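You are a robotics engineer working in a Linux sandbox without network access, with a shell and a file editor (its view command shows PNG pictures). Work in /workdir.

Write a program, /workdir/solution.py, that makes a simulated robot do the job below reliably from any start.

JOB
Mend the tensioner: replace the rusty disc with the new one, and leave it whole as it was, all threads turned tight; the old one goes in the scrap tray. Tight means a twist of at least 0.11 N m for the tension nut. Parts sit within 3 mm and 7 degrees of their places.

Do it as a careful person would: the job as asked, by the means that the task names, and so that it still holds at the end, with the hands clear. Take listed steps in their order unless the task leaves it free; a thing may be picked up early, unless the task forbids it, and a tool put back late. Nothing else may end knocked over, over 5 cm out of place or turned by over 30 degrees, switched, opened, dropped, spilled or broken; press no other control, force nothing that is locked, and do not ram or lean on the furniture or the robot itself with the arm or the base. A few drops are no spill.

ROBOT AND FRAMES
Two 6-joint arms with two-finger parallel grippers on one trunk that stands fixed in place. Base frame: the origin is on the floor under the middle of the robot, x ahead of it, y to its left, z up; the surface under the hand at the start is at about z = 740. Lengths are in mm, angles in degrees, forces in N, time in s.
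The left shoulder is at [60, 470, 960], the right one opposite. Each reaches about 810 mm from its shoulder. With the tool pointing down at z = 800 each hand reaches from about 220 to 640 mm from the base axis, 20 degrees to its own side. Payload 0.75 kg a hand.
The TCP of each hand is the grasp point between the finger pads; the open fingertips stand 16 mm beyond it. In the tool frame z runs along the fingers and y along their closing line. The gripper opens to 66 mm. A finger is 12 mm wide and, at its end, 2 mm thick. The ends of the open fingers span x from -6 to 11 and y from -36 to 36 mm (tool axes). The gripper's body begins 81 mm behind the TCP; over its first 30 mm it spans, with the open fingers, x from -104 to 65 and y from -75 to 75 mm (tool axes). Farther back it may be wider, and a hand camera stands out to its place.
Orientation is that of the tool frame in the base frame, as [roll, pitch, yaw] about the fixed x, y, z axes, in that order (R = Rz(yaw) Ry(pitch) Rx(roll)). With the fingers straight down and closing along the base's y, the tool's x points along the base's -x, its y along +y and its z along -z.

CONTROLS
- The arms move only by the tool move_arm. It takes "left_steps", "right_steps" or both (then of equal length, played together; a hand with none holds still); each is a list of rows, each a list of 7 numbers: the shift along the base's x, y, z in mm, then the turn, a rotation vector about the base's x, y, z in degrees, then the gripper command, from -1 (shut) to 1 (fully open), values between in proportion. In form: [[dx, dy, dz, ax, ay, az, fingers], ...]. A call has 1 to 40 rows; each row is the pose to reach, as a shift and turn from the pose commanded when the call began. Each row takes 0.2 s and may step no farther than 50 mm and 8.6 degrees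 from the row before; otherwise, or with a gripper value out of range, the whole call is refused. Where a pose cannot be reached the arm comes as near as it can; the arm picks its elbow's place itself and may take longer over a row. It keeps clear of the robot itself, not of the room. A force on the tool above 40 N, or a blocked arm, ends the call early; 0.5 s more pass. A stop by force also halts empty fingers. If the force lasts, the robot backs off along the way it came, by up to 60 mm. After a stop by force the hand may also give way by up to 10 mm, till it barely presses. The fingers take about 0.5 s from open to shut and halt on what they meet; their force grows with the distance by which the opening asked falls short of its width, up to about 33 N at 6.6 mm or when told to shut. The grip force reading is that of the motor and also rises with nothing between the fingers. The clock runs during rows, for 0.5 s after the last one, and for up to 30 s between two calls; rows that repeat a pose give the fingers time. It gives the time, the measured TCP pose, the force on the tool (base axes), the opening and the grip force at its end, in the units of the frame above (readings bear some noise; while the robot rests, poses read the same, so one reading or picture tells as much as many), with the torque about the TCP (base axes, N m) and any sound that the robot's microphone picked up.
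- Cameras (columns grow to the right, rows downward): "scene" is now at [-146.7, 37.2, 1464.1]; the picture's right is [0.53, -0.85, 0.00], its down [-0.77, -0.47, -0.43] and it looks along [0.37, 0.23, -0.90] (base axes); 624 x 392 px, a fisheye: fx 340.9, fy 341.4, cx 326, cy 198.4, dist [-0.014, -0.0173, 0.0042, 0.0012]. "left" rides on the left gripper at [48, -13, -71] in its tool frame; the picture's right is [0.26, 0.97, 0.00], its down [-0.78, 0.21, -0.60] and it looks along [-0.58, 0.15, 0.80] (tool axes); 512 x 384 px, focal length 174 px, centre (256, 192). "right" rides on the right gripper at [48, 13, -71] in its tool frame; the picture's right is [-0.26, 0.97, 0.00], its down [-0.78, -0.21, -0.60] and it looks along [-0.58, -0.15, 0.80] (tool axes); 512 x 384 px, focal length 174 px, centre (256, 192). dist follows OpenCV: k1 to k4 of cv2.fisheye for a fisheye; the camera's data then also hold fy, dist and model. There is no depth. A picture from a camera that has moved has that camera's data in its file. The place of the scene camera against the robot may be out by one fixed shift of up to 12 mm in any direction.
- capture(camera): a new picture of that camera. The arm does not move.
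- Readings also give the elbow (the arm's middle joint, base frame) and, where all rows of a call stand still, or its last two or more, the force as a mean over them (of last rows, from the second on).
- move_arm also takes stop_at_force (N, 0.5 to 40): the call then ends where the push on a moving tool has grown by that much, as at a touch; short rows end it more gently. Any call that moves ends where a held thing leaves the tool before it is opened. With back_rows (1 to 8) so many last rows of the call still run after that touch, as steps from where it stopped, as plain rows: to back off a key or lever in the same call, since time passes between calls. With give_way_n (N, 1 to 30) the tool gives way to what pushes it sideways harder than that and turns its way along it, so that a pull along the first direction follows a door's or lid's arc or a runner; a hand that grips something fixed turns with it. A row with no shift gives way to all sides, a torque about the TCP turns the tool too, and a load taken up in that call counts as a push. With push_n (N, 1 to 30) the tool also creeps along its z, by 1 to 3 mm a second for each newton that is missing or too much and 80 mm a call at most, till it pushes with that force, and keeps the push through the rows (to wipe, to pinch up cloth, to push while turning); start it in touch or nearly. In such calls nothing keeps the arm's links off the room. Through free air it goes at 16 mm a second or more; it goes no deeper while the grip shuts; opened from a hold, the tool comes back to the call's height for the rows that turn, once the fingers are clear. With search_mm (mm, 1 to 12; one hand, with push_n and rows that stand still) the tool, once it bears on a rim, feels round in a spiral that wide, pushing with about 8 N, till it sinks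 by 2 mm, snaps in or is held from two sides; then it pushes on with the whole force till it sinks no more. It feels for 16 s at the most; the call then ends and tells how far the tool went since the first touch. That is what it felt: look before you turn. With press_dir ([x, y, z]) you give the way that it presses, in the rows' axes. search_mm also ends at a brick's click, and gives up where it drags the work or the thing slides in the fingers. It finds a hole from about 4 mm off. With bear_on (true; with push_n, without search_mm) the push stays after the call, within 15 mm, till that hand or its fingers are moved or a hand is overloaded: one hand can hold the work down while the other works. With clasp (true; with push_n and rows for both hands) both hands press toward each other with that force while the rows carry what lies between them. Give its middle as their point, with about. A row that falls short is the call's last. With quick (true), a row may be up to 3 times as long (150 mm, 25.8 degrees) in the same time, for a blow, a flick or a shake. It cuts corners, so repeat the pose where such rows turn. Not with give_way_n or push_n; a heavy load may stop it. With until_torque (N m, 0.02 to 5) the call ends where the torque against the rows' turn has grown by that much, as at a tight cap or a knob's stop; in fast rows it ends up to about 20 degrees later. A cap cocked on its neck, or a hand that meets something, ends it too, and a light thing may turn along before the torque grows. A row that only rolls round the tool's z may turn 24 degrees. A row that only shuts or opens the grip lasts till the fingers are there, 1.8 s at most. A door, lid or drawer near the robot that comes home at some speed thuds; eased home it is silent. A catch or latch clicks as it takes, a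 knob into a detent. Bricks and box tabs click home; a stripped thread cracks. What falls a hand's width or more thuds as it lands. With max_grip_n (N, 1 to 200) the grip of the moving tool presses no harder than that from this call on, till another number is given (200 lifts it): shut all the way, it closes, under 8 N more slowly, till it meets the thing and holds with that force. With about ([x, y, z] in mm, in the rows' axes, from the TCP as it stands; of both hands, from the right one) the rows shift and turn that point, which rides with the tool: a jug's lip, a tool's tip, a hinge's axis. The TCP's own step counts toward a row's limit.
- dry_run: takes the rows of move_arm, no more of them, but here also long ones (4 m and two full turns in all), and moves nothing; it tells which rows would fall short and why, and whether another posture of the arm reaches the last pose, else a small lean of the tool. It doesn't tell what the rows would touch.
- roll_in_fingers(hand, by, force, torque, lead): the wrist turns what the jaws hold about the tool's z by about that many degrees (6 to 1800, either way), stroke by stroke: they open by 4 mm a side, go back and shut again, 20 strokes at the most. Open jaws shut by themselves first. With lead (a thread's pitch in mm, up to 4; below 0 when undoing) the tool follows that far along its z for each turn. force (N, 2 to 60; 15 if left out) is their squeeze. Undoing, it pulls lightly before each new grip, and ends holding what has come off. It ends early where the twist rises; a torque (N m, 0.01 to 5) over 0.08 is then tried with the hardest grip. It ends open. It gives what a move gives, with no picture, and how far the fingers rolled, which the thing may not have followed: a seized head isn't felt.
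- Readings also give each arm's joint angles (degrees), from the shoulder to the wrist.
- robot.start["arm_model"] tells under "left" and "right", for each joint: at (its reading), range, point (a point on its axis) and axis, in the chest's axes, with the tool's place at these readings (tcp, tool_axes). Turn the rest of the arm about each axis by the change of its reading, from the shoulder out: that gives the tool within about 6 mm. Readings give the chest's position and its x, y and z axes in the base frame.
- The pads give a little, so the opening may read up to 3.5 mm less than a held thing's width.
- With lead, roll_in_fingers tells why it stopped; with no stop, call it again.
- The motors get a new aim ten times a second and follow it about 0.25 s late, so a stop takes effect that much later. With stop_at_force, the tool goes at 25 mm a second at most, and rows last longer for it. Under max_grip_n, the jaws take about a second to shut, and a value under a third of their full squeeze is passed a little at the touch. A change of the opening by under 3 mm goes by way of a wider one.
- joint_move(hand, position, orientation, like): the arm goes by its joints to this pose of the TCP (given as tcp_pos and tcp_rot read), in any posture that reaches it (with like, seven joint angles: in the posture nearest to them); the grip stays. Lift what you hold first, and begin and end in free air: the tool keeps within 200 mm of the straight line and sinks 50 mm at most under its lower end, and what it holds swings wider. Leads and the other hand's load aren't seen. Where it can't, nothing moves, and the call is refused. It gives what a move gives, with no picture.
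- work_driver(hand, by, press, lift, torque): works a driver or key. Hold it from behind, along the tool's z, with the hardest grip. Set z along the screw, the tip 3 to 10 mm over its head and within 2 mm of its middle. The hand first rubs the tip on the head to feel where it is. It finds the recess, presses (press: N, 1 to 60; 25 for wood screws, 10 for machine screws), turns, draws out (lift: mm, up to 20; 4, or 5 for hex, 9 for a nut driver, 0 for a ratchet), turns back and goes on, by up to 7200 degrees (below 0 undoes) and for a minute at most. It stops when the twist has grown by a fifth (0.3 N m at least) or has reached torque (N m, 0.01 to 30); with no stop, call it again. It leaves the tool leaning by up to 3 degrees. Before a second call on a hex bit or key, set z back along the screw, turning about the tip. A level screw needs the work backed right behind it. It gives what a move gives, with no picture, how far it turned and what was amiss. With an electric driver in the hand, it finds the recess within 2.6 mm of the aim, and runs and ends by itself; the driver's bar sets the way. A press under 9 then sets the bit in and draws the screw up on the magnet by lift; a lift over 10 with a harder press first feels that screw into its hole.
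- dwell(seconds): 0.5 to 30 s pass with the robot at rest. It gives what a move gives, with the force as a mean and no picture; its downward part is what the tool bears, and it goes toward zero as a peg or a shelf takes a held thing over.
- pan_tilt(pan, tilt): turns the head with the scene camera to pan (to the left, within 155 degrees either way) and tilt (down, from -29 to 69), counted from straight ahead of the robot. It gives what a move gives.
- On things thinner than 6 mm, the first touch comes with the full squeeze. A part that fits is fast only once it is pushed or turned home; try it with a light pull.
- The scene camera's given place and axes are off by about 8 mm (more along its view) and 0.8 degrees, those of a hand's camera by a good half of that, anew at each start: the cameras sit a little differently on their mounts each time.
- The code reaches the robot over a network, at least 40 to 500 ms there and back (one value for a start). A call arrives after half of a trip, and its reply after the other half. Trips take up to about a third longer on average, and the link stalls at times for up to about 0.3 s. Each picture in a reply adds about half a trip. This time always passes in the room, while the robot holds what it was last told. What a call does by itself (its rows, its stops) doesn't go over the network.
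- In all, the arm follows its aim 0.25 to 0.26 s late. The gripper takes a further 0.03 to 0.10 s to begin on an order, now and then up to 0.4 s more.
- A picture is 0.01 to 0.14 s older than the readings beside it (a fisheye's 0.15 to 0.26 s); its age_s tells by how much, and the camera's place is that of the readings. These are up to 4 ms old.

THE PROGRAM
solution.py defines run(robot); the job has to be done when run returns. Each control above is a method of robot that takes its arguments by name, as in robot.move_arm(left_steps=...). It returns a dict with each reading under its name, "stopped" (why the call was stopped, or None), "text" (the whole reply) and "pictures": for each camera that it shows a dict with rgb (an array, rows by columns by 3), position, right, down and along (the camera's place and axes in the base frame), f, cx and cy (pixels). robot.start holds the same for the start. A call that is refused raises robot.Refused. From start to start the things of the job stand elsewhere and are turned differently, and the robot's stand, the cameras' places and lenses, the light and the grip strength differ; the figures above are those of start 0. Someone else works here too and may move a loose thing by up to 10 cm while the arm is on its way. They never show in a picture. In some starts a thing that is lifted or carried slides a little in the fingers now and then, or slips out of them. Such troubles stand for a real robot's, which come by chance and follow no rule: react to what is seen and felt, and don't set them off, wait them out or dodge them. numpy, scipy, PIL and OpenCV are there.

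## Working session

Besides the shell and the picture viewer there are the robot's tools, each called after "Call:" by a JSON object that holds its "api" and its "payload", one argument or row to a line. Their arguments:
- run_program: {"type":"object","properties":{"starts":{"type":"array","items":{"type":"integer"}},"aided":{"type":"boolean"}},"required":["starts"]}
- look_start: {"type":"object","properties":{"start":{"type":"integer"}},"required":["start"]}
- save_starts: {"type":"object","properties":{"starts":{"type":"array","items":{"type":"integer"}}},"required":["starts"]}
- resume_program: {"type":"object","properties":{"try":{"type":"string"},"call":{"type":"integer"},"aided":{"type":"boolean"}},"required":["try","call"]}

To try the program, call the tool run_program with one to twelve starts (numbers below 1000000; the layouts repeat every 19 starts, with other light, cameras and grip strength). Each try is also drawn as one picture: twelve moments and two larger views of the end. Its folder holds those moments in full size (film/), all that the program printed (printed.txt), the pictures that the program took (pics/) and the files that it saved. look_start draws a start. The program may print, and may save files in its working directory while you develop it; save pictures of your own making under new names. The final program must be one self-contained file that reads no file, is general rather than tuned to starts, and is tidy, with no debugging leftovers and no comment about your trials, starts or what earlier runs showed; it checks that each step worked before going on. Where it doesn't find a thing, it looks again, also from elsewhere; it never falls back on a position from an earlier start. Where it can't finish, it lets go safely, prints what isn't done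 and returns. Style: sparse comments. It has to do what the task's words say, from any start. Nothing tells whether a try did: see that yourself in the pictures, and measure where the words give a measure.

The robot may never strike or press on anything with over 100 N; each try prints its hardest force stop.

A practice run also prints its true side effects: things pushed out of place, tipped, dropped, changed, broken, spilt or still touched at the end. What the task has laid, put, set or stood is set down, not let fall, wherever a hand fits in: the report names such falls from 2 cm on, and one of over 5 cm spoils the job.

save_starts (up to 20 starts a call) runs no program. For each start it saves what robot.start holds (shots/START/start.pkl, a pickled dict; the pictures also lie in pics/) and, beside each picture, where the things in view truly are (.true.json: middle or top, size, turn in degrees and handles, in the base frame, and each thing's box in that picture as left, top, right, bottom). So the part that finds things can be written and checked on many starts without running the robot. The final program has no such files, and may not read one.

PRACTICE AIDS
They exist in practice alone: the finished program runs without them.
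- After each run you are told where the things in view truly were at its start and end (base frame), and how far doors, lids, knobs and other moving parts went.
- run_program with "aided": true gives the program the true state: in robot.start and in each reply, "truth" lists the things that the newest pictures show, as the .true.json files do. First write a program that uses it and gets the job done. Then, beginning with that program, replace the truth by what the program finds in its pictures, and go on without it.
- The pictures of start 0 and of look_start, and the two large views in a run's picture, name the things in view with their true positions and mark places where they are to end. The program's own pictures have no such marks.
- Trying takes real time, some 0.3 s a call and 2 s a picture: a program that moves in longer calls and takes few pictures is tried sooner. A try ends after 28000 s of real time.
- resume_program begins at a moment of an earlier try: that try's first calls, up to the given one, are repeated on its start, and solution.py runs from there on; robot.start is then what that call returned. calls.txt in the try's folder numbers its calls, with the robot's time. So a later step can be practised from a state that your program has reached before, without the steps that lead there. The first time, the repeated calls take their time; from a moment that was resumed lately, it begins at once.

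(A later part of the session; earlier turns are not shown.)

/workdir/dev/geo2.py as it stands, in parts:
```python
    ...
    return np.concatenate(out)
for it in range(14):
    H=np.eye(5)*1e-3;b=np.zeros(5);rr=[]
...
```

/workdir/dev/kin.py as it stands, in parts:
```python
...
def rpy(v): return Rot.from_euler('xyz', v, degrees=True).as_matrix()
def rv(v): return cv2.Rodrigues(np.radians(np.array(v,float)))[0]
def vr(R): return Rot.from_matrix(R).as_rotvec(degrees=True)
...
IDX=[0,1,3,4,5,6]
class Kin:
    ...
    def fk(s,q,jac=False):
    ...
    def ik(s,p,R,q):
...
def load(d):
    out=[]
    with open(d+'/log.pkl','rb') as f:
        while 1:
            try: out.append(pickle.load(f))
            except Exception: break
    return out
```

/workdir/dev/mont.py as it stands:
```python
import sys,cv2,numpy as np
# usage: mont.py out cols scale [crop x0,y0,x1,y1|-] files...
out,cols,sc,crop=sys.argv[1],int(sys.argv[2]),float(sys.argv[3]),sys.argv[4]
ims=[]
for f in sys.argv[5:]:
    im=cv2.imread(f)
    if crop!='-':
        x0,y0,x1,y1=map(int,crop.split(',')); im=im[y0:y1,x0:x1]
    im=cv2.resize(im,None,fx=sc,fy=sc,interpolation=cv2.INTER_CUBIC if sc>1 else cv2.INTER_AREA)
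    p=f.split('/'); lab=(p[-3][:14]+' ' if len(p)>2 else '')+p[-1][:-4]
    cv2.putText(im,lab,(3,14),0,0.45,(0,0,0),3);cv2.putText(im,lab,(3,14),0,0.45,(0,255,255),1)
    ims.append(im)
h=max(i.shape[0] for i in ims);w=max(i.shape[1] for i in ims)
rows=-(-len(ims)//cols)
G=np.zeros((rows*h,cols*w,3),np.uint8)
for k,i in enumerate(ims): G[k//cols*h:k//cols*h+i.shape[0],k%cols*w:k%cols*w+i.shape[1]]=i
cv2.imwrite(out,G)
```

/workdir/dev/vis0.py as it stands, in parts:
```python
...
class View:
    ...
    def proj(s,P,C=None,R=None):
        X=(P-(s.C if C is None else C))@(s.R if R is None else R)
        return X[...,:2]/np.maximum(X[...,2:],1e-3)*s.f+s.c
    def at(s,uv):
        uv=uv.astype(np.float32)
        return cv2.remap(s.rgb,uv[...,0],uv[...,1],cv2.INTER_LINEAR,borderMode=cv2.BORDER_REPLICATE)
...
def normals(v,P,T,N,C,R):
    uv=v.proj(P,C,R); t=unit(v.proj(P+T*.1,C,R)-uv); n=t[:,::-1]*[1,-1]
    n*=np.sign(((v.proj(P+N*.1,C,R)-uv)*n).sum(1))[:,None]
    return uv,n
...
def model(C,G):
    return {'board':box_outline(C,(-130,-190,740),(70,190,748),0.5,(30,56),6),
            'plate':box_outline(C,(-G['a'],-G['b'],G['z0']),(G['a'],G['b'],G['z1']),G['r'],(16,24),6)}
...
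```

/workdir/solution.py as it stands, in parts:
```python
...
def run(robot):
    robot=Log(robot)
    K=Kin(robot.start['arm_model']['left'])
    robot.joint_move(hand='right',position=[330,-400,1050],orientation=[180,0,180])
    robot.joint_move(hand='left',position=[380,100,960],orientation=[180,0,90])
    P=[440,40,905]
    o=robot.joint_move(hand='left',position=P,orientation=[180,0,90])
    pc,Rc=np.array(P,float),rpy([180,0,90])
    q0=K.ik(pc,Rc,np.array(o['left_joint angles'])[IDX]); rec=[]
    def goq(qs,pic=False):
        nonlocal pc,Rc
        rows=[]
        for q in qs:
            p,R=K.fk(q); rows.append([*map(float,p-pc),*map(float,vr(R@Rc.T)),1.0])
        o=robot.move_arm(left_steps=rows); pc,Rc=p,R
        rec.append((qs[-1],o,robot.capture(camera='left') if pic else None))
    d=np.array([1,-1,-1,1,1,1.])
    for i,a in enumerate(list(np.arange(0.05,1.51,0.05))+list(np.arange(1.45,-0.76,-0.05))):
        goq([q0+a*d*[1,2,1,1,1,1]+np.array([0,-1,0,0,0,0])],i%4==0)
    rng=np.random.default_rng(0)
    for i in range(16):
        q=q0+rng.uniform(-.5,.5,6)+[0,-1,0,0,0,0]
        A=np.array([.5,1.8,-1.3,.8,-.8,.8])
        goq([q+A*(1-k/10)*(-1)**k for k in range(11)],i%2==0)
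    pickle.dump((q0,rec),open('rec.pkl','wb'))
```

View /workdir/pics/a.png

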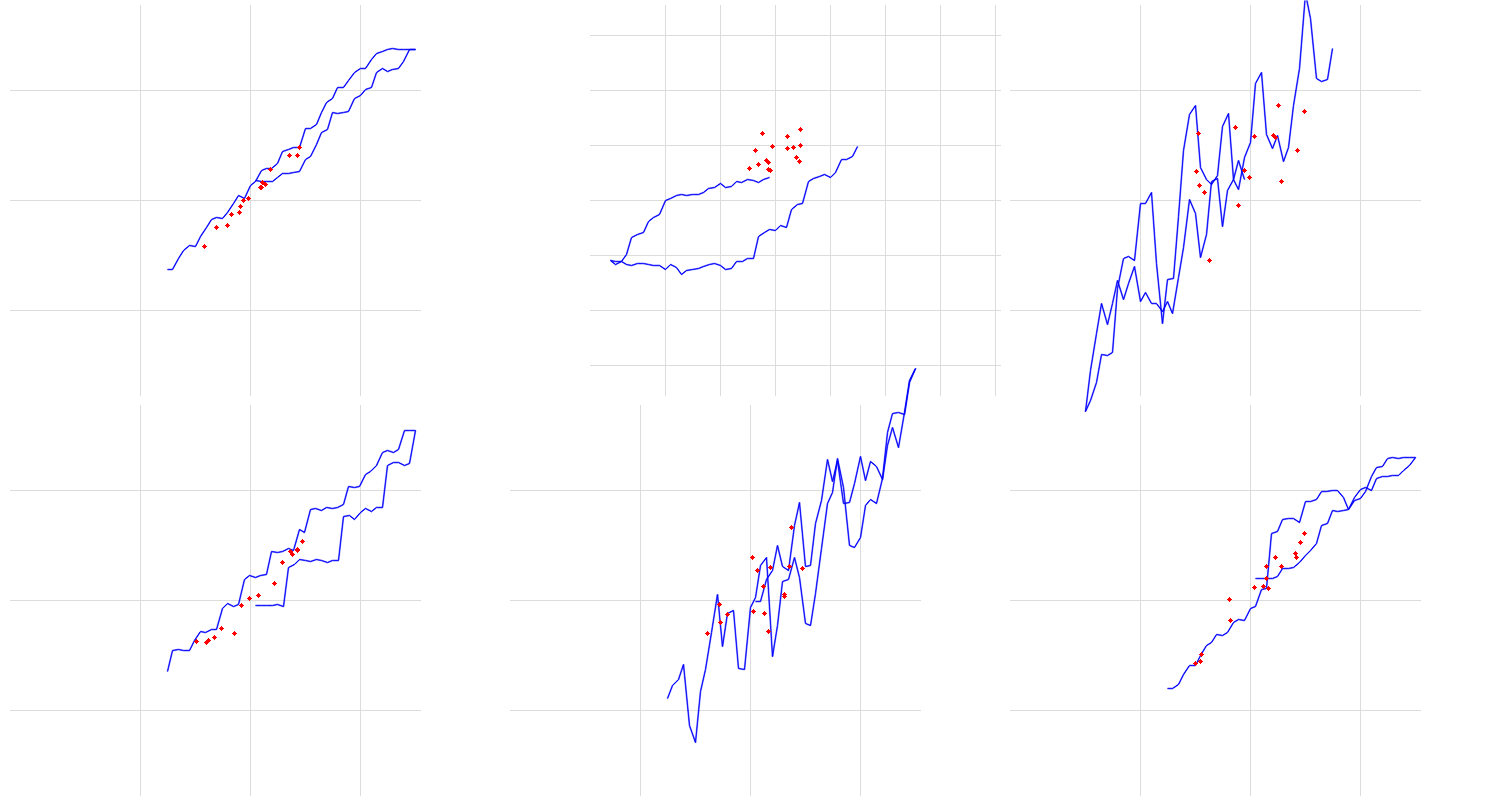

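```bash
cd /workdir/dev; cat geo2.py | sed 's/range(14):/range(5):/' | sed '/^for D in data:$/,$d' > geo3.py; cat >> geo3.py <<'E'
cal={}
for d in sorted(set(D['d'] for D in data)):
    DD=[D for D in data if D['d']==d]; h=DD[0]['s']; K=Kin(load(d)[0][2]['arm_model'][h])
    for D in DD:
        o=D['o']; p=np.array(o[h+'_tcp_pos']);R=rpy(o[h+'_tcp_rot']); D['q']=K.ik(p,R,np.array(o[h+'_joint angles'])[IDX])
        D['m']=R.T@(D['v'].C+D['c']-p); D['M']=R.T@D['v'].R
    m=np.mean([D['m'] for D in DD],0); M=Rot.from_matrix([D['M'] for D in DD]).mean().as_matrix()
    print(h,m,np.round(M.T,4).tolist())
    def res(x):
        out=[]
        for D in DD:
            p,R=K.fk(D['q']+x[:6]); C=p+R@(m+x[6:9])+x[12:15]; Rc=R@rv(x[9:12])@M
            out.append(np.r_[(C-D['c']-D['C'])/0.3,vr(Rc@D['R'].T)/0.1])
        return np.r_[np.concatenate(out),x/np.r_[[3]*6,[4]*3,[.5]*3,[3]*3]]
    s=least_squares(res,np.zeros(15)); print(d,'dq',s.x[:6],'mount',s.x[6:9],s.x[9:12],'base',s.x[12:])
    print(np.abs(s.fun[:-15].reshape(-1,6)*[.3,.3,.3,.1,.1,.1]).max(0))
    cal[d]=(h,m+s.x[6:9],rv(s.x[9:12])@M)
pickle.dump(cal,open('cal005.pkl','wb'))
E
python3 geo3.py | tail -12; cd ..;  python3 dev/mont.py pics/a.png 3 3 150,110,350,240 $(ls runs/005_start4/pics/*_left.png | tail -7 | sed -n '1p;4p;6p') $(ls runs/005_start13/pics/*_right.png | tail -7 | sed -n '1p;4p;6p')
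```

```text
right [ 47.49  12.25 -70.72] [[-0.2557, 0.9668, 0.0003], [-0.7756, -0.2049, -0.597], [-0.5771, -0.1529, 0.8022]]
/workdir/runs/005_start0 dq [ 0.61  0.29 -0.16 -3.34  1.35  1.35] mount [ 3.63  0.4  -4.05] [0.23 0.14 0.04] base [ 2.28  4.51 -1.61]
[0.45 0.33 0.39 0.17 0.09 0.07]
right [ 48.11  13.58 -70.74] [[-0.2561, 0.9667, 0.0001], [-0.7763, -0.2056, -0.5959], [-0.576, -0.1527, 0.8031]]
/workdir/runs/005_start13 dq [ 0.23  0.09 -0.19 -0.39  0.87 -0.67] mount [-0.55 -0.78  0.73] [ 0.2   0.07 -0.01] base [ 3.16 -0.6   0.14]
[0.31 0.25 0.22 0.08 0.16 0.08]
left [ 48.15 -12.62 -70.26] [[0.2555, 0.9668, 0.0001], [-0.7761, 0.2051, -0.5963], [-0.5766, 0.1523, 0.8027]]
/workdir/runs/005_start16 dq [-0.72 -0.14 -0.28  2.27 -2.15 -1.67] mount [ 3.52  0.83 -1.93] [-0.4   0.41  0.02] base [-9.03  1.14  1.19]
[0.39 0.24 0.53 0.06 0.14 0.09]
left [ 47.97 -12.62 -70.42] [[0.257, 0.9664, -0.0003], [-0.7756, 0.2061, -0.5966], [-0.5765, 0.1535, 0.8025]]
/workdir/runs/005_start4 dq [ 0.95 -0.24  0.63 -3.38  0.9  -2.87] mount [-2.26  2.64 -3.64] [-0.07 -0.    0.05] base [ 3.79 -2.72  0.15]
[0.47 0.31 0.84 0.08 0.07 0.13]
```

View /workdir/pics/a.png

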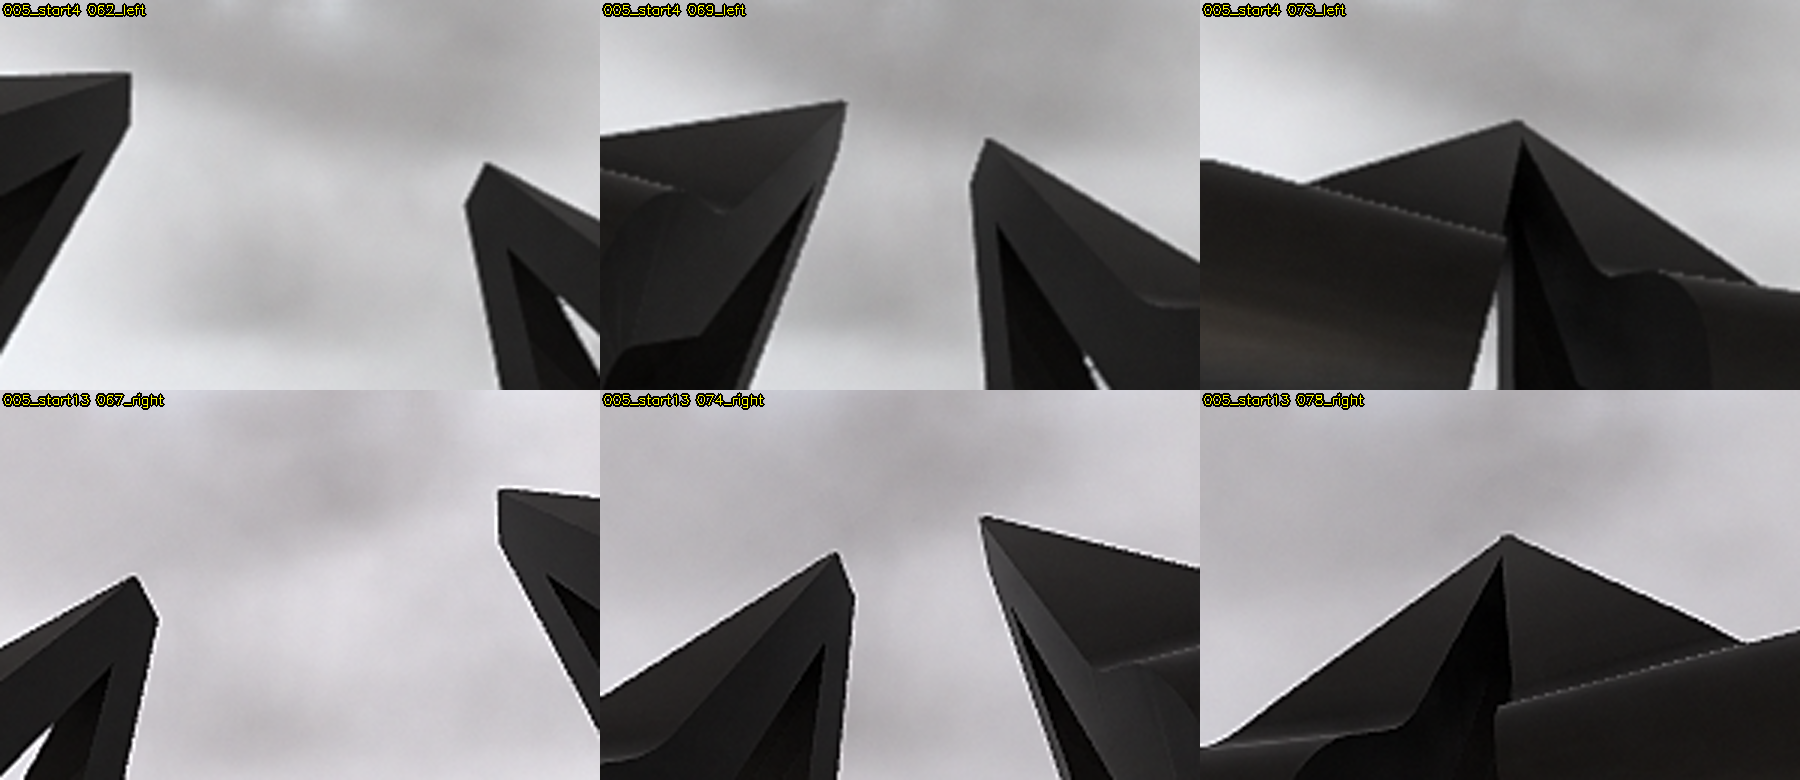

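```bash
cd /workdir/dev; cat > fing.py <<'E'
from vis0 import *
cal=pickle.load(open('cal005.pkl','rb'))
def fmodel(F,gap):
    P=[];T=[];N=[]
    for s in (-1,1):
        A=np.array([F[0],s*(gap/2+F[1]),F[2]]);A2=np.array([F[0],s*(gap/2+F[4]),F[2]]);B=np.array([F[3],s*(gap/2+F[4]),F[5]])
        da=np.array([F[6],s*F[7],-1]);db=np.array([F[8],s*F[9],-1])
        for p,t,ls,n in((A,da,np.linspace(2,16,10),[0,s,.5]),(A2,B-A2,np.linspace(.3,.75,4),[0,0,1]),(B,db,np.linspace(3,22,10),[-1,0,.5])):
            P.append(p+ls[:,None]*t);T.append(np.tile(t,(len(ls),1)));N.append(np.tile(n,(len(ls),1)))
    return np.vstack(P),np.vstack(T),np.vstack(N).astype(float)
def fsearch(v,uv,n,rng):
    s=np.arange(-rng-3,rng+3.01,0.5); c=v.at(uv[:,None]+s[None,:,None]*n[:,None]); L=c.mean(2);k=5
    g=(L[:,k+1:len(s)-k+1]-L[:,k-1:-k-1]); sc=np.where(L[:,:-2*k]<70,g,0);sc[:,:2]=0; sc[:,-2:]=0
    i=sc.argmax(1); a=np.arange(len(i)); good=sc[a,i]>10; i=np.clip(i,2,sc.shape[1]-3)
    w=np.stack([g[a,i+j] for j in range(-2,3)],1); w=np.maximum(w-0.4*w[:,2:3],0)
    return uv+(s[k:-k][i]+0.5*(w@np.arange(-2,3))/(w.sum(1)+1e-6))[:,None]*n,good
data=[]
for j,(d,(h,m,M)) in enumerate(cal.items()):
    L=load(d); caps=[i for i,l in enumerate(L) if l[0]=='capture'][-7:]
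    print([L[i-1][2][h+'_finger_gap'] for i in caps])
    for i in caps[:3]+caps[-1:]: data.append((j,View(L[i][2]['pictures'][h]),L[i-1][2][h+'_finger_gap'],m,M))
x=np.r_[[6,1,16,-6,0,16,0.3,0.5,-0.3,0],np.zeros(12)]
for rng in (12,8,5,3,3):
    O=[]
    for j,v,gap,m,M in data:
        P,T,N=fmodel(x,gap); uv,n=normals(v,P,T,N,m+x[10+3*j:13+3*j],M); O.append((*fsearch(v,uv,n,rng),n))
    def res(x):
        return np.concatenate([((v.proj(fmodel(x,gap)[0],m+x[10+3*j:13+3*j],M)-e)*n).sum(1)[g] for (j,v,gap,m,M),(e,g,n) in zip(data,O)]+[x[10:]*np.tile([1,1,.4],4)*rng/3])
    s=least_squares(res,x,loss='soft_l1',f_scale=rng/10);x=s.x; print(np.round(x[:10],3).tolist(),x[10:],np.median(np.abs(s.fun)),len(s.fun))
print(np.mean([((v.proj(fmodel(x,gap)[0],m+x[10+3*j:13+3*j],M)-e)*n).sum(1) for (j,v,gap,m,M),(e,g,n) in zip(data,O) if j>1],0))
# mounts over all starts
for h in('left','right'):
  sg=1 if h=='left' else -1
  m=np.array([48,-12.7*sg,-70.6]);u,_,vt=np.linalg.svd(np.array([[.256*sg,.9667,0],[-.776,.2055*sg,-.5964],[-.5765,.1528*sg,.8026]]).T);M=u@vt
  out=[]
  for st in range(19):
    o=pickle.load(open(f'/workdir/shots/{st}/start.pkl','rb')); v=View(o['pictures'][h]); P,T,N=fmodel(x,66); y=np.zeros(6)
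    for rng in (12,8,4,3):
        uv,n=normals(v,P,T,N,m+y[:3],rv(y[3:])@M); e,g=fsearch(v,uv,n,rng)
        s=least_squares(lambda y:np.r_[((v.proj(P,m+y[:3],rv(y[3:])@M)-e)*n).sum(1)[g],y[3:]*rng/3],y,loss='cauchy',f_scale=rng/10);y=s.x
    out.append(np.r_[y,np.median(np.abs(s.fun)),g.sum(),v.f])
  out=np.array(out);print(h,out.mean(0),out.std(0),np.abs(out).max(0))
E
python3 fing.py
```

```text
[66.1, 53.0, 40.1, 25.9, 13.1, 0.1, 65.7]
[65.7, 53.1, 40.0, 25.8, 13.2, 0.3, 66.2]
[66.0, 52.8, 39.8, 26.0, 13.0, 0.0, 65.9]
[66.0, 52.7, 39.9, 25.9, 13.2, 0.0, 65.7]
[8.103, 1.5, 17.267, -1.408, 0.212, 12.55, 0.19, 0.453, -0.406, 0.107] [ 0.3   0.11  0.46  0.15  0.12 -0.   -0.38  0.23 -0.44 -0.12 -0.01 -0.01] 0.18980409751791533 780
[8.59, 2.796, 14.537, -0.736, -0.004, 15.661, 0.2, 0.442, -0.352, 0.097] [ 0.21  0.08  0.74  0.13  0.09  0.07 -0.29  0.22 -0.76 -0.09 -0.   -0.07] 0.14798305458619465 780
[8.601, 2.415, 14.925, -0.992, 0.031, 15.004, 0.194, 0.459, -0.361, 0.1] [ 0.22  0.09  0.73  0.13  0.1   0.07 -0.3   0.21 -0.76 -0.09 -0.   -0.06] 0.15692886088440025 780
[8.547, 2.55, 14.977, -1.038, 0.037, 14.943, 0.196, 0.45, -0.361, 0.101] [ 0.22  0.09  0.75  0.14  0.1   0.07 -0.31  0.22 -0.72 -0.09 -0.01 -0.07] 0.15535985869648936 780
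[8.558, 2.517, 14.972, -1.046, 0.039, 14.958, 0.195, 0.454, -0.361, 0.101] [ 0.22  0.09  0.74  0.14  0.1   0.07 -0.31  0.22 -0.73 -0.1  -0.01 -0.07] 0.15096948465797494 780
[-0.08 -0.04 -0.08 -0.09 -0.08 -0.07 -0.05 -0.02 -0.05 -0.05  0.01 -0.02 -0.1  -0.17  0.04 -0.03  0.04  0.06  0.06  0.02  0.01  0.    0.09  0.01  0.09  0.1   0.1   0.13  0.08  0.12  0.11  0.09  0.01
  0.01 -0.02  0.01  0.    0.02 -0.01  0.13  0.04  0.07  0.06  0.07  0.03  0.11  0.06 -0.01]
left [ -0.44   0.18  -0.36  -0.04  -0.02  -0.12   0.1   47.63 173.6 ] [4.1  2.81 5.87 0.12 0.18 0.23 0.02 0.67 0.  ] [  6.99   5.04  10.56   0.31   0.42   0.67   0.12  48.   173.6 ]
right [ -0.17   0.77  -0.68   0.04   0.06   0.04   0.1   47.47 173.6 ] [4.91 1.85 5.25 0.15 0.1  0.26 0.02 1.35 0.  ] [ 10.41   3.83  12.3    0.37   0.3    0.74   0.17  48.   173.6 ]
```

```bash
cd /workdir
mkdir -p src; cat > src/10_base.py <<'E'
"""Mend the thread tensioner: strip the post, scrap the rusty disc, rebuild with the new one.

Positions are in the kit frame (mm): origin on the floor under the post, x toward the
board's nearer long edge, z up. The hand cameras tie each arm to that frame.
"""
from dataclasses import dataclass

import cv2
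import numpy as np
from scipy.spatial.transform import Rotation

TABLE, BOARD, PLATE, POST_TOP = 740.0, 748.0, 782.3, 841.0
BOARD_LO, BOARD_HI = (-130.0, -190.0, TABLE), (70.0, 190.0, BOARD)
PLATE_LO, PLATE_HI = (-29.95, -44.95, 768.0), (29.95, 44.95, PLATE)
OPEN, TIP = 66.0, 15.5
UP = np.array([0.0, 0.0, 1.0])
JOINTS = [0, 1, 3, 4, 5, 6]


class Trouble(Exception):
    """A step that could not be done."""


def rot(vector):
    return cv2.Rodrigues(np.radians(np.array(vector, float)))[0]


def rotvec(matrix):
    return Rotation.from_matrix(matrix).as_rotvec(degrees=True)


def from_rpy(angles):
    return Rotation.from_euler("xyz", angles, degrees=True).as_matrix()


def from_axes(axes):
    u, _, v = np.linalg.svd(np.array(axes, float).T)
    return u @ v


def down(yaw):
    """Fingers straight down, the hand camera looking toward this heading."""
    return rot([0, 0, yaw]) @ np.diag([-1.0, 1.0, -1.0])


def norm(v):
    return np.linalg.norm(v, axis=-1)


def unit(v):
    return v / (norm(v)[..., None] + 1e-12)


def robust_fit(residuals, x, prior, information, scale, sigma, rounds=4):
    """Gauss-Newton with Cauchy weights and a Gaussian prior; gives x and its information."""
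    x = np.array(x, float)
    for _ in range(rounds):
        r = residuals(x)
        jac = np.array([(residuals(x + 0.01 * e) - r) / 0.01 for e in np.eye(len(x))]).T
        weighted = jac.T / (1 + (r / scale) ** 2) / sigma ** 2
        total = weighted @ jac + information
        x -= np.linalg.solve(total, weighted @ r + information @ (x - prior))
    return x, total


E
cat > src/20_view.py <<'E'
class View:
    """A picture with its camera's place and axes."""

    def __init__(self, picture):
        self.rgb = np.asarray(picture["rgb"], np.float32)
        self.focal = np.array([picture["f"], picture.get("fy", picture["f"])])
        self.centre = np.array([picture["cx"], picture["cy"]]) - 0.5
        self.dist = picture["dist"] if picture.get("model") == "fisheye" else None
        self.pose = (np.array(picture["position"], float),
                     from_axes([picture["right"], picture["down"], picture["along"]]))

    def project(self, points, pose=None):
        place, axes = pose or self.pose
        local = (points - place) @ axes
        flat = local[..., :2] / np.maximum(local[..., 2:], 1e-2)
        if self.dist is not None:
            angle = np.arctan(norm(flat))[..., None]
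            bend = 1 + sum(k * angle ** (2 * i + 2) for i, k in enumerate(self.dist))
            flat = unit(flat) * angle * bend
        return flat * self.focal + self.centre

    def inside(self, pixels, margin=3):
        size = np.array(self.rgb.shape[1::-1])
        return ((pixels > margin) & (pixels < size - 1 - margin)).all(-1)

    def sample(self, pixels, image=None):
        grid = np.clip(pixels, -9, 9999).astype(np.float32)
        return cv2.remap(self.rgb if image is None else image, grid[..., 0], grid[..., 1],
                         cv2.INTER_LINEAR, borderMode=cv2.BORDER_CONSTANT)

    def edges(self, outline, reach, strength, pose=None):
        """Seek the strongest edge across each outline sample: pixels, normals, found."""
        points, tangents, outward = outline
        pixels = self.project(points, pose)
        normals = unit(self.project(points + 0.1 * tangents, pose) - pixels)[:, ::-1] * [1, -1]
        side = ((self.project(points + 0.1 * outward, pose) - pixels) * normals).sum(1)
        normals *= np.sign(side)[:, None]
        steps = np.arange(-reach - 3.5, reach + 3.6, 0.5)
        line = pixels[:, None] + steps[:, None] * normals[:, None]
        colour = self.sample(line)
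        slope, valid = strength(colour[:, :-10], colour[:, 6:-4] - colour[:, 4:-6], colour[:, 10:])
        peak = (slope >= np.roll(slope, 1, 1)) & (slope >= np.roll(slope, -1, 1))
        score = np.where(valid & peak & self.inside(line[:, 5:-5]), slope, 0)[:, 2:-2]
        best = score.argmax(1) + 2
        around = np.arange(-2, 3)
        weight = np.take_along_axis(slope, best[:, None] + around, 1)
        weight = np.maximum(weight - 0.4 * weight[:, 2:3], 0)
        offset = steps[5:-5][best] + 0.5 * (weight @ around) / (weight.sum(1) + 1e-6)
        return pixels + offset[:, None] * normals, normals, score.max(1) > 7


def blueness(colour):
    return (colour[..., 2] - colour[..., 0]) / (colour[..., 2] + colour[..., 0] + 10)


def board_edge(inner, step, outer):
    valid = ((blueness(inner) > blueness(outer) + 0.1) & (inner[..., 2] > 35)
             & (outer[..., 0] > inner[..., 0] + 45) & (outer[..., 1] > 0.8 * outer[..., 0]))
    return step[..., 0], valid


def plate_edge(inner, step, outer):
    valid = ((blueness(outer) > blueness(inner) + 0.07) & (outer[..., 2] > 40)
             & (inner[..., 0] > outer[..., 0] + 20) & (inner[..., 1] > 70))
    return -step[..., 0], valid


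def finger_edge(inner, step, outer):
    return step.mean(-1), (inner.max(-1) < 70) & (outer.max(-1) > 60)


def box_outline(eye, lo, hi, radius, counts):
    """Samples of the silhouette along the four sides of a box with rounded edges."""
    points, tangents, outward = [], [], []
    for across, along in ((0, 1), (1, 0)):
        for sign, edge in ((-1, lo[across] + radius), (1, hi[across] - radius)):
            p = np.zeros((counts[along], 3))
            p[:, across] = edge
            p[:, along] = np.linspace(lo[along] + 6, hi[along] - 6, counts[along])
            p[:, 2] = lo[2] + radius if sign * (eye[across] - edge) > radius else hi[2] - radius
            t = np.tile(np.eye(3)[along], (len(p), 1))
            n = unit(np.cross(p - eye, t))
            n *= sign * np.sign(n[:, across:across + 1])
            points.append(p + radius * n)
            tangents.append(t)
            outward.append(n)
    return np.vstack(points), np.vstack(tangents), np.vstack(outward)


def kit_edges(view, pose, reach):
    """Board and plate edges found near where this camera pose expects them."""
    board = box_outline(pose[0], BOARD_LO, BOARD_HI, 0.5, (36, 68))
    plate = box_outline(pose[0], PLATE_LO, PLATE_HI, 1.55, (16, 24))
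    plate = tuple(part[plate[2][:, 2] > -0.02] for part in plate)
    matches = []
    for outline, strength in ((board, board_edge), (plate, plate_edge)):
        pixels, normals, found = view.edges(outline, reach, strength, pose)
        matches.append((outline[0][found], pixels[found], normals[found]))
    return [np.vstack(part) for part in zip(*matches)]


def finger_outline(gap):
    """Samples of the fingertips' silhouette in the tool frame."""
    points, tangents, outward = [], [], []
    for s in (-1, 1):
        y = s * gap / 2
        for start, along, lengths, out in (
                ([8.56, y + 2.52 * s, 14.97], [0.195, 0.454 * s, -1], (2, 16, 10), [0, s, 0.5]),
                ([8.56, y, 14.97], [-1, 0, 0], (3, 7, 4), [0, 0, 1]),
                ([-1.05, y + 0.04 * s, 14.96], [-0.361, 0.101 * s, -1], (3, 22, 10), [-1, 0, 0.5])):
            for length in np.linspace(*lengths):
                points.append(np.add(start, length * np.array(along)))
                tangents.append(along)
                outward.append(out)
    return np.array(points), np.array(tangents, float), np.array(outward, float)


def fit_mount(view, given):
    """The hand camera's true pose in the tool frame, from the fully open fingers."""
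    outline = finger_outline(OPEN)
    information = np.diag(1 / np.array([8, 8, 8, 0.25, 0.25, 0.25]) ** 2)
    x = np.zeros(6)

    def pose(x):
        return given[0] + x[:3], rot(x[3:]) @ given[1]

    def misfit(x):
        return ((view.project(outline[0], pose(x)) - pixels) * normals).sum(1)[found]

    for reach in (16, 10, 5, 2):
        pixels, normals, found = view.edges(outline, reach, finger_edge, pose(x))
        x, _ = robust_fit(misfit, x, 0, information, reach / 5, reach / 5)
    return pose(x) if (np.abs(misfit(x)) < 0.5).sum() >= 32 else None


def top_view(view, height, lo, hi, step):
    """The picture laid on a level plane: colours and the points they belong to."""
    x, y = np.meshgrid(np.arange(lo[0], hi[0], step), np.arange(lo[1], hi[1], step), indexing="ij")
    points = np.stack([x, y, np.full(x.shape, height)], -1)
    return view.sample(view.project(points)), points


def largest_blob(mask):
    count, labels, stats, _ = cv2.connectedComponentsWithStats(mask.astype(np.uint8))
    return labels == 1 + stats[1:, cv2.CC_STAT_AREA].argmax() if count > 1 else mask


def find_kit(view):
    """The kit frame in the base frame (origin, axes) from the scene camera, or None."""
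    colour, points = top_view(view, BOARD, (100, -600), (800, 600), 2.0)
    blue = (blueness(colour) > 0.17) & (colour[..., 1] > 1.2 * colour[..., 0]) & (colour[..., 2] > 45)
    blue = largest_blob(cv2.morphologyEx(blue.astype(np.uint8), cv2.MORPH_OPEN, np.ones((3, 3))) > 0)
    if blue.sum() < 3500:
        return None
    middle, size, angle = cv2.minAreaRect(points[blue][:, :2].astype(np.float32))
    if not 330 < max(size) < 430:
        return None
    angle += 90 if size[0] > size[1] else 0
    light = cv2.GaussianBlur(view.rgb.min(-1), (0, 0), 0.8)
    shifts = np.array([(middle[0] + x, middle[1] + y, 0)
                       for x in range(-70, 71, 2) for y in range(-70, 71, 2)])
    best = (0, None)
    for yaw in (angle, angle + 180):
        axes, score = rot([0, 0, yaw]), 0
        for lo, hi, sign in ((BOARD_LO, BOARD_HI, 1), (PLATE_LO, PLATE_HI, -1)):
            rim, _, outward = box_outline(9999 * UP, lo, hi, 0.5, (8, 12))
            outer, inner = (view.sample(view.project(shifts[:, None] + (rim + d * outward) @ axes.T), light)
                            for d in (5, -5))
            score = score + np.clip(sign * (outer - inner), -20, 120).mean(1)
        if score.max() > best[0]:
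            best = (score.max(), (shifts[score.argmax()], axes))
    return best[1] if best[0] > 70 else None


E
cat > src/40_arm.py <<'E'
class Chain:
    """Kinematics of one arm in the base frame; angles in degrees."""

    def __init__(self, model, chest):
        self.zero = np.array(model["at"])[JOINTS]
        self.points = np.array(model["point"])[JOINTS] + chest
        self.axes = unit(np.array(model["axis"])[JOINTS])
        self.tool = (np.array(model["tcp"]) + chest, from_axes(model["tool_axes"]))
        self.shoulder = self.points[1]
        self.span = norm(self.points[2] - self.points[1]) + norm(self.points[4] - self.points[2])
        self.hand = norm(self.tool[0] - self.points[4])

    def forward(self, q, jacobian=False):
        turn, shift, axes, points = np.eye(3), np.zeros(3), [], []
        for axis, point, angle in zip(self.axes, self.points, q - self.zero):
            axes.append(turn @ axis)
            points.append(turn @ point + shift)
            step = rot(axis * angle)
            turn, shift = turn @ step, shift + turn @ (point - step @ point)
        pose = (turn @ self.tool[0] + shift, turn @ self.tool[1])
        if not jacobian:
            return pose
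        return pose, np.vstack([np.radians(np.cross(axes, pose[0] - points)).T, np.array(axes).T])

    def inverse(self, pose, q):
        q = np.array(q, float)
        for _ in range(60):
            (place, axes), jac = self.forward(q, True)
            error = np.r_[pose[0] - place, rotvec(pose[1] @ axes.T)]
            if np.abs(error).max() < 2e-3:
                break
            step = np.linalg.solve(jac.T @ jac + 1e-3 * np.eye(6), jac.T @ error)
            q += step * min(1, 8 / np.abs(step).max())
            q[2] = max(q[2], 16.0)
        return q

    def blend(self, q, pose):
        """Joint angles made finer by the pose reading."""
        (place, axes), jac = self.forward(q, True)
        weighted = jac.T * np.array([0.3, 0.3, 0.3, 0.7, 0.7, 0.7])
        error = np.r_[pose[0] - place, rotvec(pose[1] @ axes.T)]
        return q + np.linalg.solve(weighted @ jac + np.eye(6), weighted @ error)


class Arm:
    """One arm, moved by its joints with allowance for their sag and friction."""

    STRAIGHTEST = 23.0

    def __init__(self, robot, side):
        self.robot, self.side = robot, side
        self.sign = 1 if side == "left" else -1
        self.chain = Chain(robot.start["arm_model"][side], np.round(robot.start["chest position"]))
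        self.kit = (np.zeros(3), np.eye(3))
        self.error = np.zeros(9)  # joint offsets, then a shift of the whole arm
        self.doubt = np.diag(np.array([1.5, 0.6, 0.6, 3, 2.5, 3, 12, 12, 3]) ** 2.0)
        self.trim = np.zeros((2, 6))
        self.opening = OPEN
        self.command = self.mount = self.looked_from = None
        self.read(robot.start)
        place, axes = self.chain.forward(self.q)
        eye = View(robot.start["pictures"][side]).pose
        self.given_mount = (axes.T @ (eye[0] - place), axes.T @ eye[1])

    def read(self, reply):
        self.reply = reply
        pose = (np.array(reply[self.side + "_tcp_pos"]), from_rpy(reply[self.side + "_tcp_rot"]))
        self.q = self.chain.blend(np.array(reply[self.side + "_joint angles"])[JOINTS], pose)
        self.gap = reply[self.side + "_finger_gap"]

    def pose(self, q=None, error=None):
        """The tool's true pose in the kit frame."""
        error = self.error if error is None else error
        place, axes = self.chain.forward((self.q if q is None else q) + error[:6])
        return (place + error[6:] - self.kit[0]) @ self.kit[1], self.kit[1].T @ axes

    def where(self, point):
        place, axes = self.pose()
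        return place + axes @ point

    def joints_for(self, target, axes, point, near):
        """Joint readings that put a point of the tool at the target, leaning if it is too far."""
        target = self.kit[0] + self.kit[1] @ target - self.error[6:]
        outward = np.cross(unit((target - self.chain.shoulder) * [1, 1, 0]), UP)
        limit = self.chain.span * np.cos(np.radians(self.STRAIGHTEST - 11.3) / 2)
        for lean in np.arange(0, 40, 0.1):
            turned = rot(outward * lean) @ self.kit[1] @ axes
            place = target - turned @ point
            if norm(place - self.chain.hand * turned[:, 2] - self.chain.shoulder) < limit:
                break
        return self.chain.inverse((place, turned), near + self.error[:6]) - self.error[:6]

    def distance(self, spot):
        """Level distance from the shoulder to a spot."""
        return norm((self.kit[0] - self.chain.shoulder)[:2] + np.asarray(spot)[..., :2] @ self.kit[1][:2, :2].T)

    def lag(self, q, way):
        """Reading less command of each joint when it slides that way (0: at ease)."""
        lever = norm((self.chain.forward(q)[0] - self.chain.shoulder)[:2])
        sag = np.array([0, 0.003 * lever, 0.35, 0, 0, 0])
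        friction = np.array([0.13, 0.0023 * lever, 0.45, 0.15, 0.22, 0.13])
        sag += self.trim.mean(0)
        friction += (self.trim[0] - self.trim[1]) / 2
        return sag - way * friction

    def jump(self, pose):
        """Go to a base-frame pose by the joints, which also fixes what is commanded."""
        angles = Rotation.from_matrix(pose[1]).as_euler("xyz", degrees=True)
        self.read(self.robot.joint_move(hand=self.side, position=pose[0].tolist(), orientation=angles.tolist(),
                                        like=np.insert(self.q, 2, 0.0).tolist()))
        self.command = None if self.reply["stopped"] else pose

    def send(self, commands, openings=None, **options):
        """Play joint commands as rows; False if the call was cut short."""
        if self.command is None:
            self.resume()
        rows = []
        for i, q in enumerate(commands):
            pose = self.chain.forward(q)
            opening = self.opening if openings is None else openings[i]
            rows.append(np.r_[pose[0] - self.command[0], rotvec(pose[1] @ self.command[1].T),
                              np.clip(2 * opening / OPEN - 1, -1, 1)].tolist())
        self.read(self.robot.move_arm(**{self.side + "_steps": rows}, **options))
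        self.opening = opening
        self.command = None if self.reply["stopped"] else pose
        return self.command is not None

    def resume(self):
        for _ in range(3):
            self.jump(self.chain.forward(self.q - self.lag(self.q, 0)))
            if self.command is not None:
                return
        raise Trouble(f"the {self.side} arm is blocked")

    def follow(self, path, learn=True):
        """Take the joints through a list of readings and leave them at ease."""
        path = np.vstack([self.q, path])
        steps = np.diff(path, axis=0)
        busy = np.abs(path - path[0]).max(0) > [0.02, 0.04, 0.1, 0.05, 0.05, 0.2]
        ways = np.sign(steps) * busy
        commands = [path[0] - self.lag(path[0], 0.8 * ways[0])]
        commands += [q - self.lag(q, way) for q, way in zip(path[1:], ways)]
        commands += [commands[-1], path[-1] - self.lag(path[-1], 0)]
        if not all(self.send(commands[i:i + 40]) for i in range(0, len(commands), 40)):
            return False
        if learn:
            slid = (path[-1] - path[max(0, len(path) - 5)]) * ways[-1] > 0.25
            miss = np.clip(self.q - path[-1], -0.4, 0.4)
            self.trim[(ways[-1] > 0).astype(int), range(6)] += 0.35 * miss * slid
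            self.trim = np.clip(self.trim, -0.8, 0.8)
        return True

    def line(self, start, goal, point, near, stride):
        turn = rotvec(goal[1] @ start[1].T)
        count = int(max(1, np.ceil(norm(goal[0] - start[0]) / stride), np.ceil(norm(turn) / 6)))
        path = []
        for share in np.arange(1, count + 1) / count:
            near = self.joints_for(start[0] + share * (goal[0] - start[0]), rot(share * turn) @ start[1], point, near)
            path.append(near)
        return path

    def move(self, target, axes, point, stride=20.0, learn=True):
        """Carry a point of the tool along a straight line to the target."""
        start = (self.where(point), self.pose()[1])
        return self.follow(self.line(start, (np.array(target, float), axes), point, self.q, stride), learn)

    def nudge(self, target, point, level_only=False, gain=1.0):
        """A small correction of position alone, by the three joints that do it most cleanly."""
        error = (target - self.where(point)) * gain
        joints = [0, 4] if level_only else [0, 4, 1]
        jac = np.zeros((3, 6))
        for j in joints:
            place, axes = self.pose(self.q + 0.1 * np.eye(6)[j])
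            jac[:, j] = (place + axes @ point - self.where(point)) / 0.1
        step = np.zeros(6)
        step[joints] = np.linalg.solve(jac[:len(joints), joints], error[:len(joints)])
        return self.follow([self.q + np.clip(step, -1.5, 1.5)], learn=False)

    def settle(self, target, axes, point, across=0.7, along=1.2, tries=8):
        """Move there and correct until the point is within these level and upright bounds."""
        for _ in range(3):
            if norm(target - self.where(point)) > 4 or norm(rotvec(axes @ self.pose()[1].T)) > 1.5 + 3 * bool(_):
                self.move(target, axes, point)
        for _ in range(tries):
            error = target - self.where(point)
            if norm(error[:2]) < across and abs(error[2]) < along:
                return True
            self.nudge(target, point, level_only=abs(error[2]) < 0.8 * along)
        return False

    def fingers(self, opening, rows=2, **options):
        self.send([self.q - self.lag(self.q, 0)] * rows, [opening] * rows, **options)

    def look(self):
        """A hand picture in the kit frame; its edges correct the arm's calibration."""
        view = View(self.robot.capture(camera=self.side)["pictures"][self.side])
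        axes = view.pose[1] @ self.given_mount[1].T
        self.q = self.chain.blend(self.q, (view.pose[0] - axes @ self.given_mount[0], axes))
        self.mount = self.mount or fit_mount(view, self.given_mount)
        if self.mount is None:
            return None
        if self.looked_from is None:
            starts = [np.r_[np.zeros(6), x, y, 0] for x in (0, -20, 20) for y in (0, -20, 20)]
            fits = [self.match(view, start, (24, 16, 10, 6, 3, 2)) for start in starts]
        else:
            way = 3 + np.abs(self.q - self.looked_from)[:5].sum() + 0.05 * abs(self.q - self.looked_from)[5]
            self.doubt += np.diag((way * np.array([0, 0, 0, 0.01, 0.01, 0.01, 0.03, 0.03, 0.03])) ** 2)
            fits = [self.match(view, self.error, (6, 3, 2))]
        agreeing, error, doubt = max(fits, key=lambda fit: fit[0])
        if agreeing >= (110 if self.looked_from is None else 20):
            self.error, self.doubt, self.looked_from = error, doubt, self.q
        if self.looked_from is None:
            return None
        view.pose, view.tool, view.gap, view.agreeing = self.eye(self.error), self.pose(), self.gap, agreeing
        return view

    def eye(self, error):
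        place, axes = self.pose(error=error)
        return place + axes @ self.mount[0], axes @ self.mount[1]

    def match(self, view, error, reaches):
        def misfit(error):
            return ((view.project(points, self.eye(error)) - pixels) * normals).sum(1)

        information = np.linalg.inv(self.doubt)
        for reach in reaches:
            points, pixels, normals = kit_edges(view, self.eye(error), reach)
            error, total = robust_fit(misfit, error, self.error, information, reach / 5, 0.4 + reach / 8, 3)
        return (np.abs(misfit(error)) < 0.5).sum(), error, np.linalg.inv(total)


E
cat > dev/harness.py <<'E'

# ---- dev harness
import pickle as _pk, time as _time, traceback as _tb
np.set_printoptions(suppress=True,linewidth=220,precision=2)
_T={'t':0,'n':0,'truth':{},'pic':0}
class _Log:
    def __init__(s,robot):
        s._r=robot; s.start=robot.start; s.Refused=robot.Refused
        s._f=open('log.pkl','wb'); s._put('start',{},robot.start)
    def _put(s,n,k,o):
        _T['t']=o.get('time',_T['t'])
        for t in o.get('truth') or []: _T['truth'][t['name']]=t
        _pk.dump((n,k,o),s._f); s._f.flush()
    def __getattr__(s,n):
        def f(**k):
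            try: o=getattr(s._r,n)(**k)
            except s.Refused as e:
                dbg('REFUSED',n,e); raise
            _T['n']+=1; s._put(n,k,o)
            ex=[l for l in o['text'].split('\n') if not l.startswith(('time:','left_','right_','chest','head pan','taken','left joints allow','right joints allow'))]
            if ex or o['stopped']: dbg('  !',n,o['stopped'],ex)
            return o
        return f
_dbgf=open('dbg.txt','w')
def dbg(*a): print(f"[{_T['n']} {_T['t']:.0f}s]",*a,file=_dbgf,flush=True)
def tr(n):
    t=_T['truth'].get(n); b=_T['truth'].get('tensioner block')
    return None if not t or not b else (np.array(t['centre'])-[*b['centre'][:2],0],t.get('yaw'),t.get('tilt'))
_vf=open('views.pkl','wb')
_look=Arm.look
def _look2(self):
    e0=self.where(np.zeros(3)); v=_look(self)
    if v is not None:
        v.n=_T['n']; _pk.dump(dict(v.__dict__,rgb=v.rgb.astype(np.uint8),side=self.side,mount=self.mount,truth={k:tr(k) for k in ('disc','rusty disc','spring cup','tension spring','tension nut','scrap tray')}),_vf); _vf.flush()
    dbg('look',self.side,v and v.agreeing,'tcp',self.where(np.zeros(3)),'shift',self.where(np.zeros(3))-e0,'tilt',np.degrees(self.pose()[1][:2,2]),'gap',self.gap)
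    return v
Arm.look=_look2
_follow=Arm.follow
def _follow2(self,path,*a,**k):
    q0=self.q.copy(); r=_follow(self,path,*a,**k)
    dbg('   mv',self.side[0],len(path),'tcp',self.pose()[0].round(1),'err',(self.pose()[0]-self.pose(np.array(path[-1]))[0]).round(1),'dq',path[-1]-q0,'miss',self.q-path[-1],'F',self.reply[self.side+'_force'],'g',self.gap)
    return r
Arm.follow=_follow2
E
cat > dev/build.sh <<'E'
#!/bin/bash
cd /workdir
if [ "$1" = final ]; then cat src/*.py > solution.py
else cat src/*.py dev/harness.py "$@" > solution.py
cat >> solution.py <<'X'

_run=run
def run(robot):
    _run(_Log(robot))
X
fi
python3 -m py_compile solution.py
E
chmod +x dev/build.sh
cat > dev/e1.py <<'E'
def setup(robot):
    arms=[Arm(robot,'left'),Arm(robot,'right')]
    for a in arms: a.jump((np.array([330.,400*a.sign,1030]),down(-45*a.sign)))
    robot.pan_tilt(pan=0,tilt=55); robot.dwell(seconds=0.5)
    kit=find_kit(View(robot.capture(camera='scene')['pictures']['scene']))
    print(kit[0],rotvec(kit[1]))
    for a in arms: a.kit=kit
    a=min(arms,key=lambda a:a.distance([0,0]))
    R=down(-90*a.sign)
    a.move([-30,130*a.sign,950],R,np.zeros(3)); v=a.look(); print(a.side,a.distance([0,0]),v.agreeing,a.error,a.mount[0])
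    a.move([0,0,900],R,np.zeros(3)); v=a.look(); print(v.agreeing,a.error)
    return arms,a,R
def run(robot):
    arms,a,R=setup(robot)
    rng=np.random.default_rng(1)
    for i in range(8):
        t=np.array([0,0,885])+rng.uniform(-1,1,3)*[4,4,8]; n=_T['n']
        ok=a.settle(t,R,np.zeros(3),0.5,1.0); print(ok,_T['n']-n,a.where(np.zeros(3))-t,rotvec(a.pose()[1]@R.T),a.q[2].round(1))
    a.look()
    a.command=None; p=a.pose()[0]; a.resume(); print('resume',a.pose()[0]-p,a.reply['time'])
E
dev/build.sh dev/e1.py
```

```text
(no output)
```

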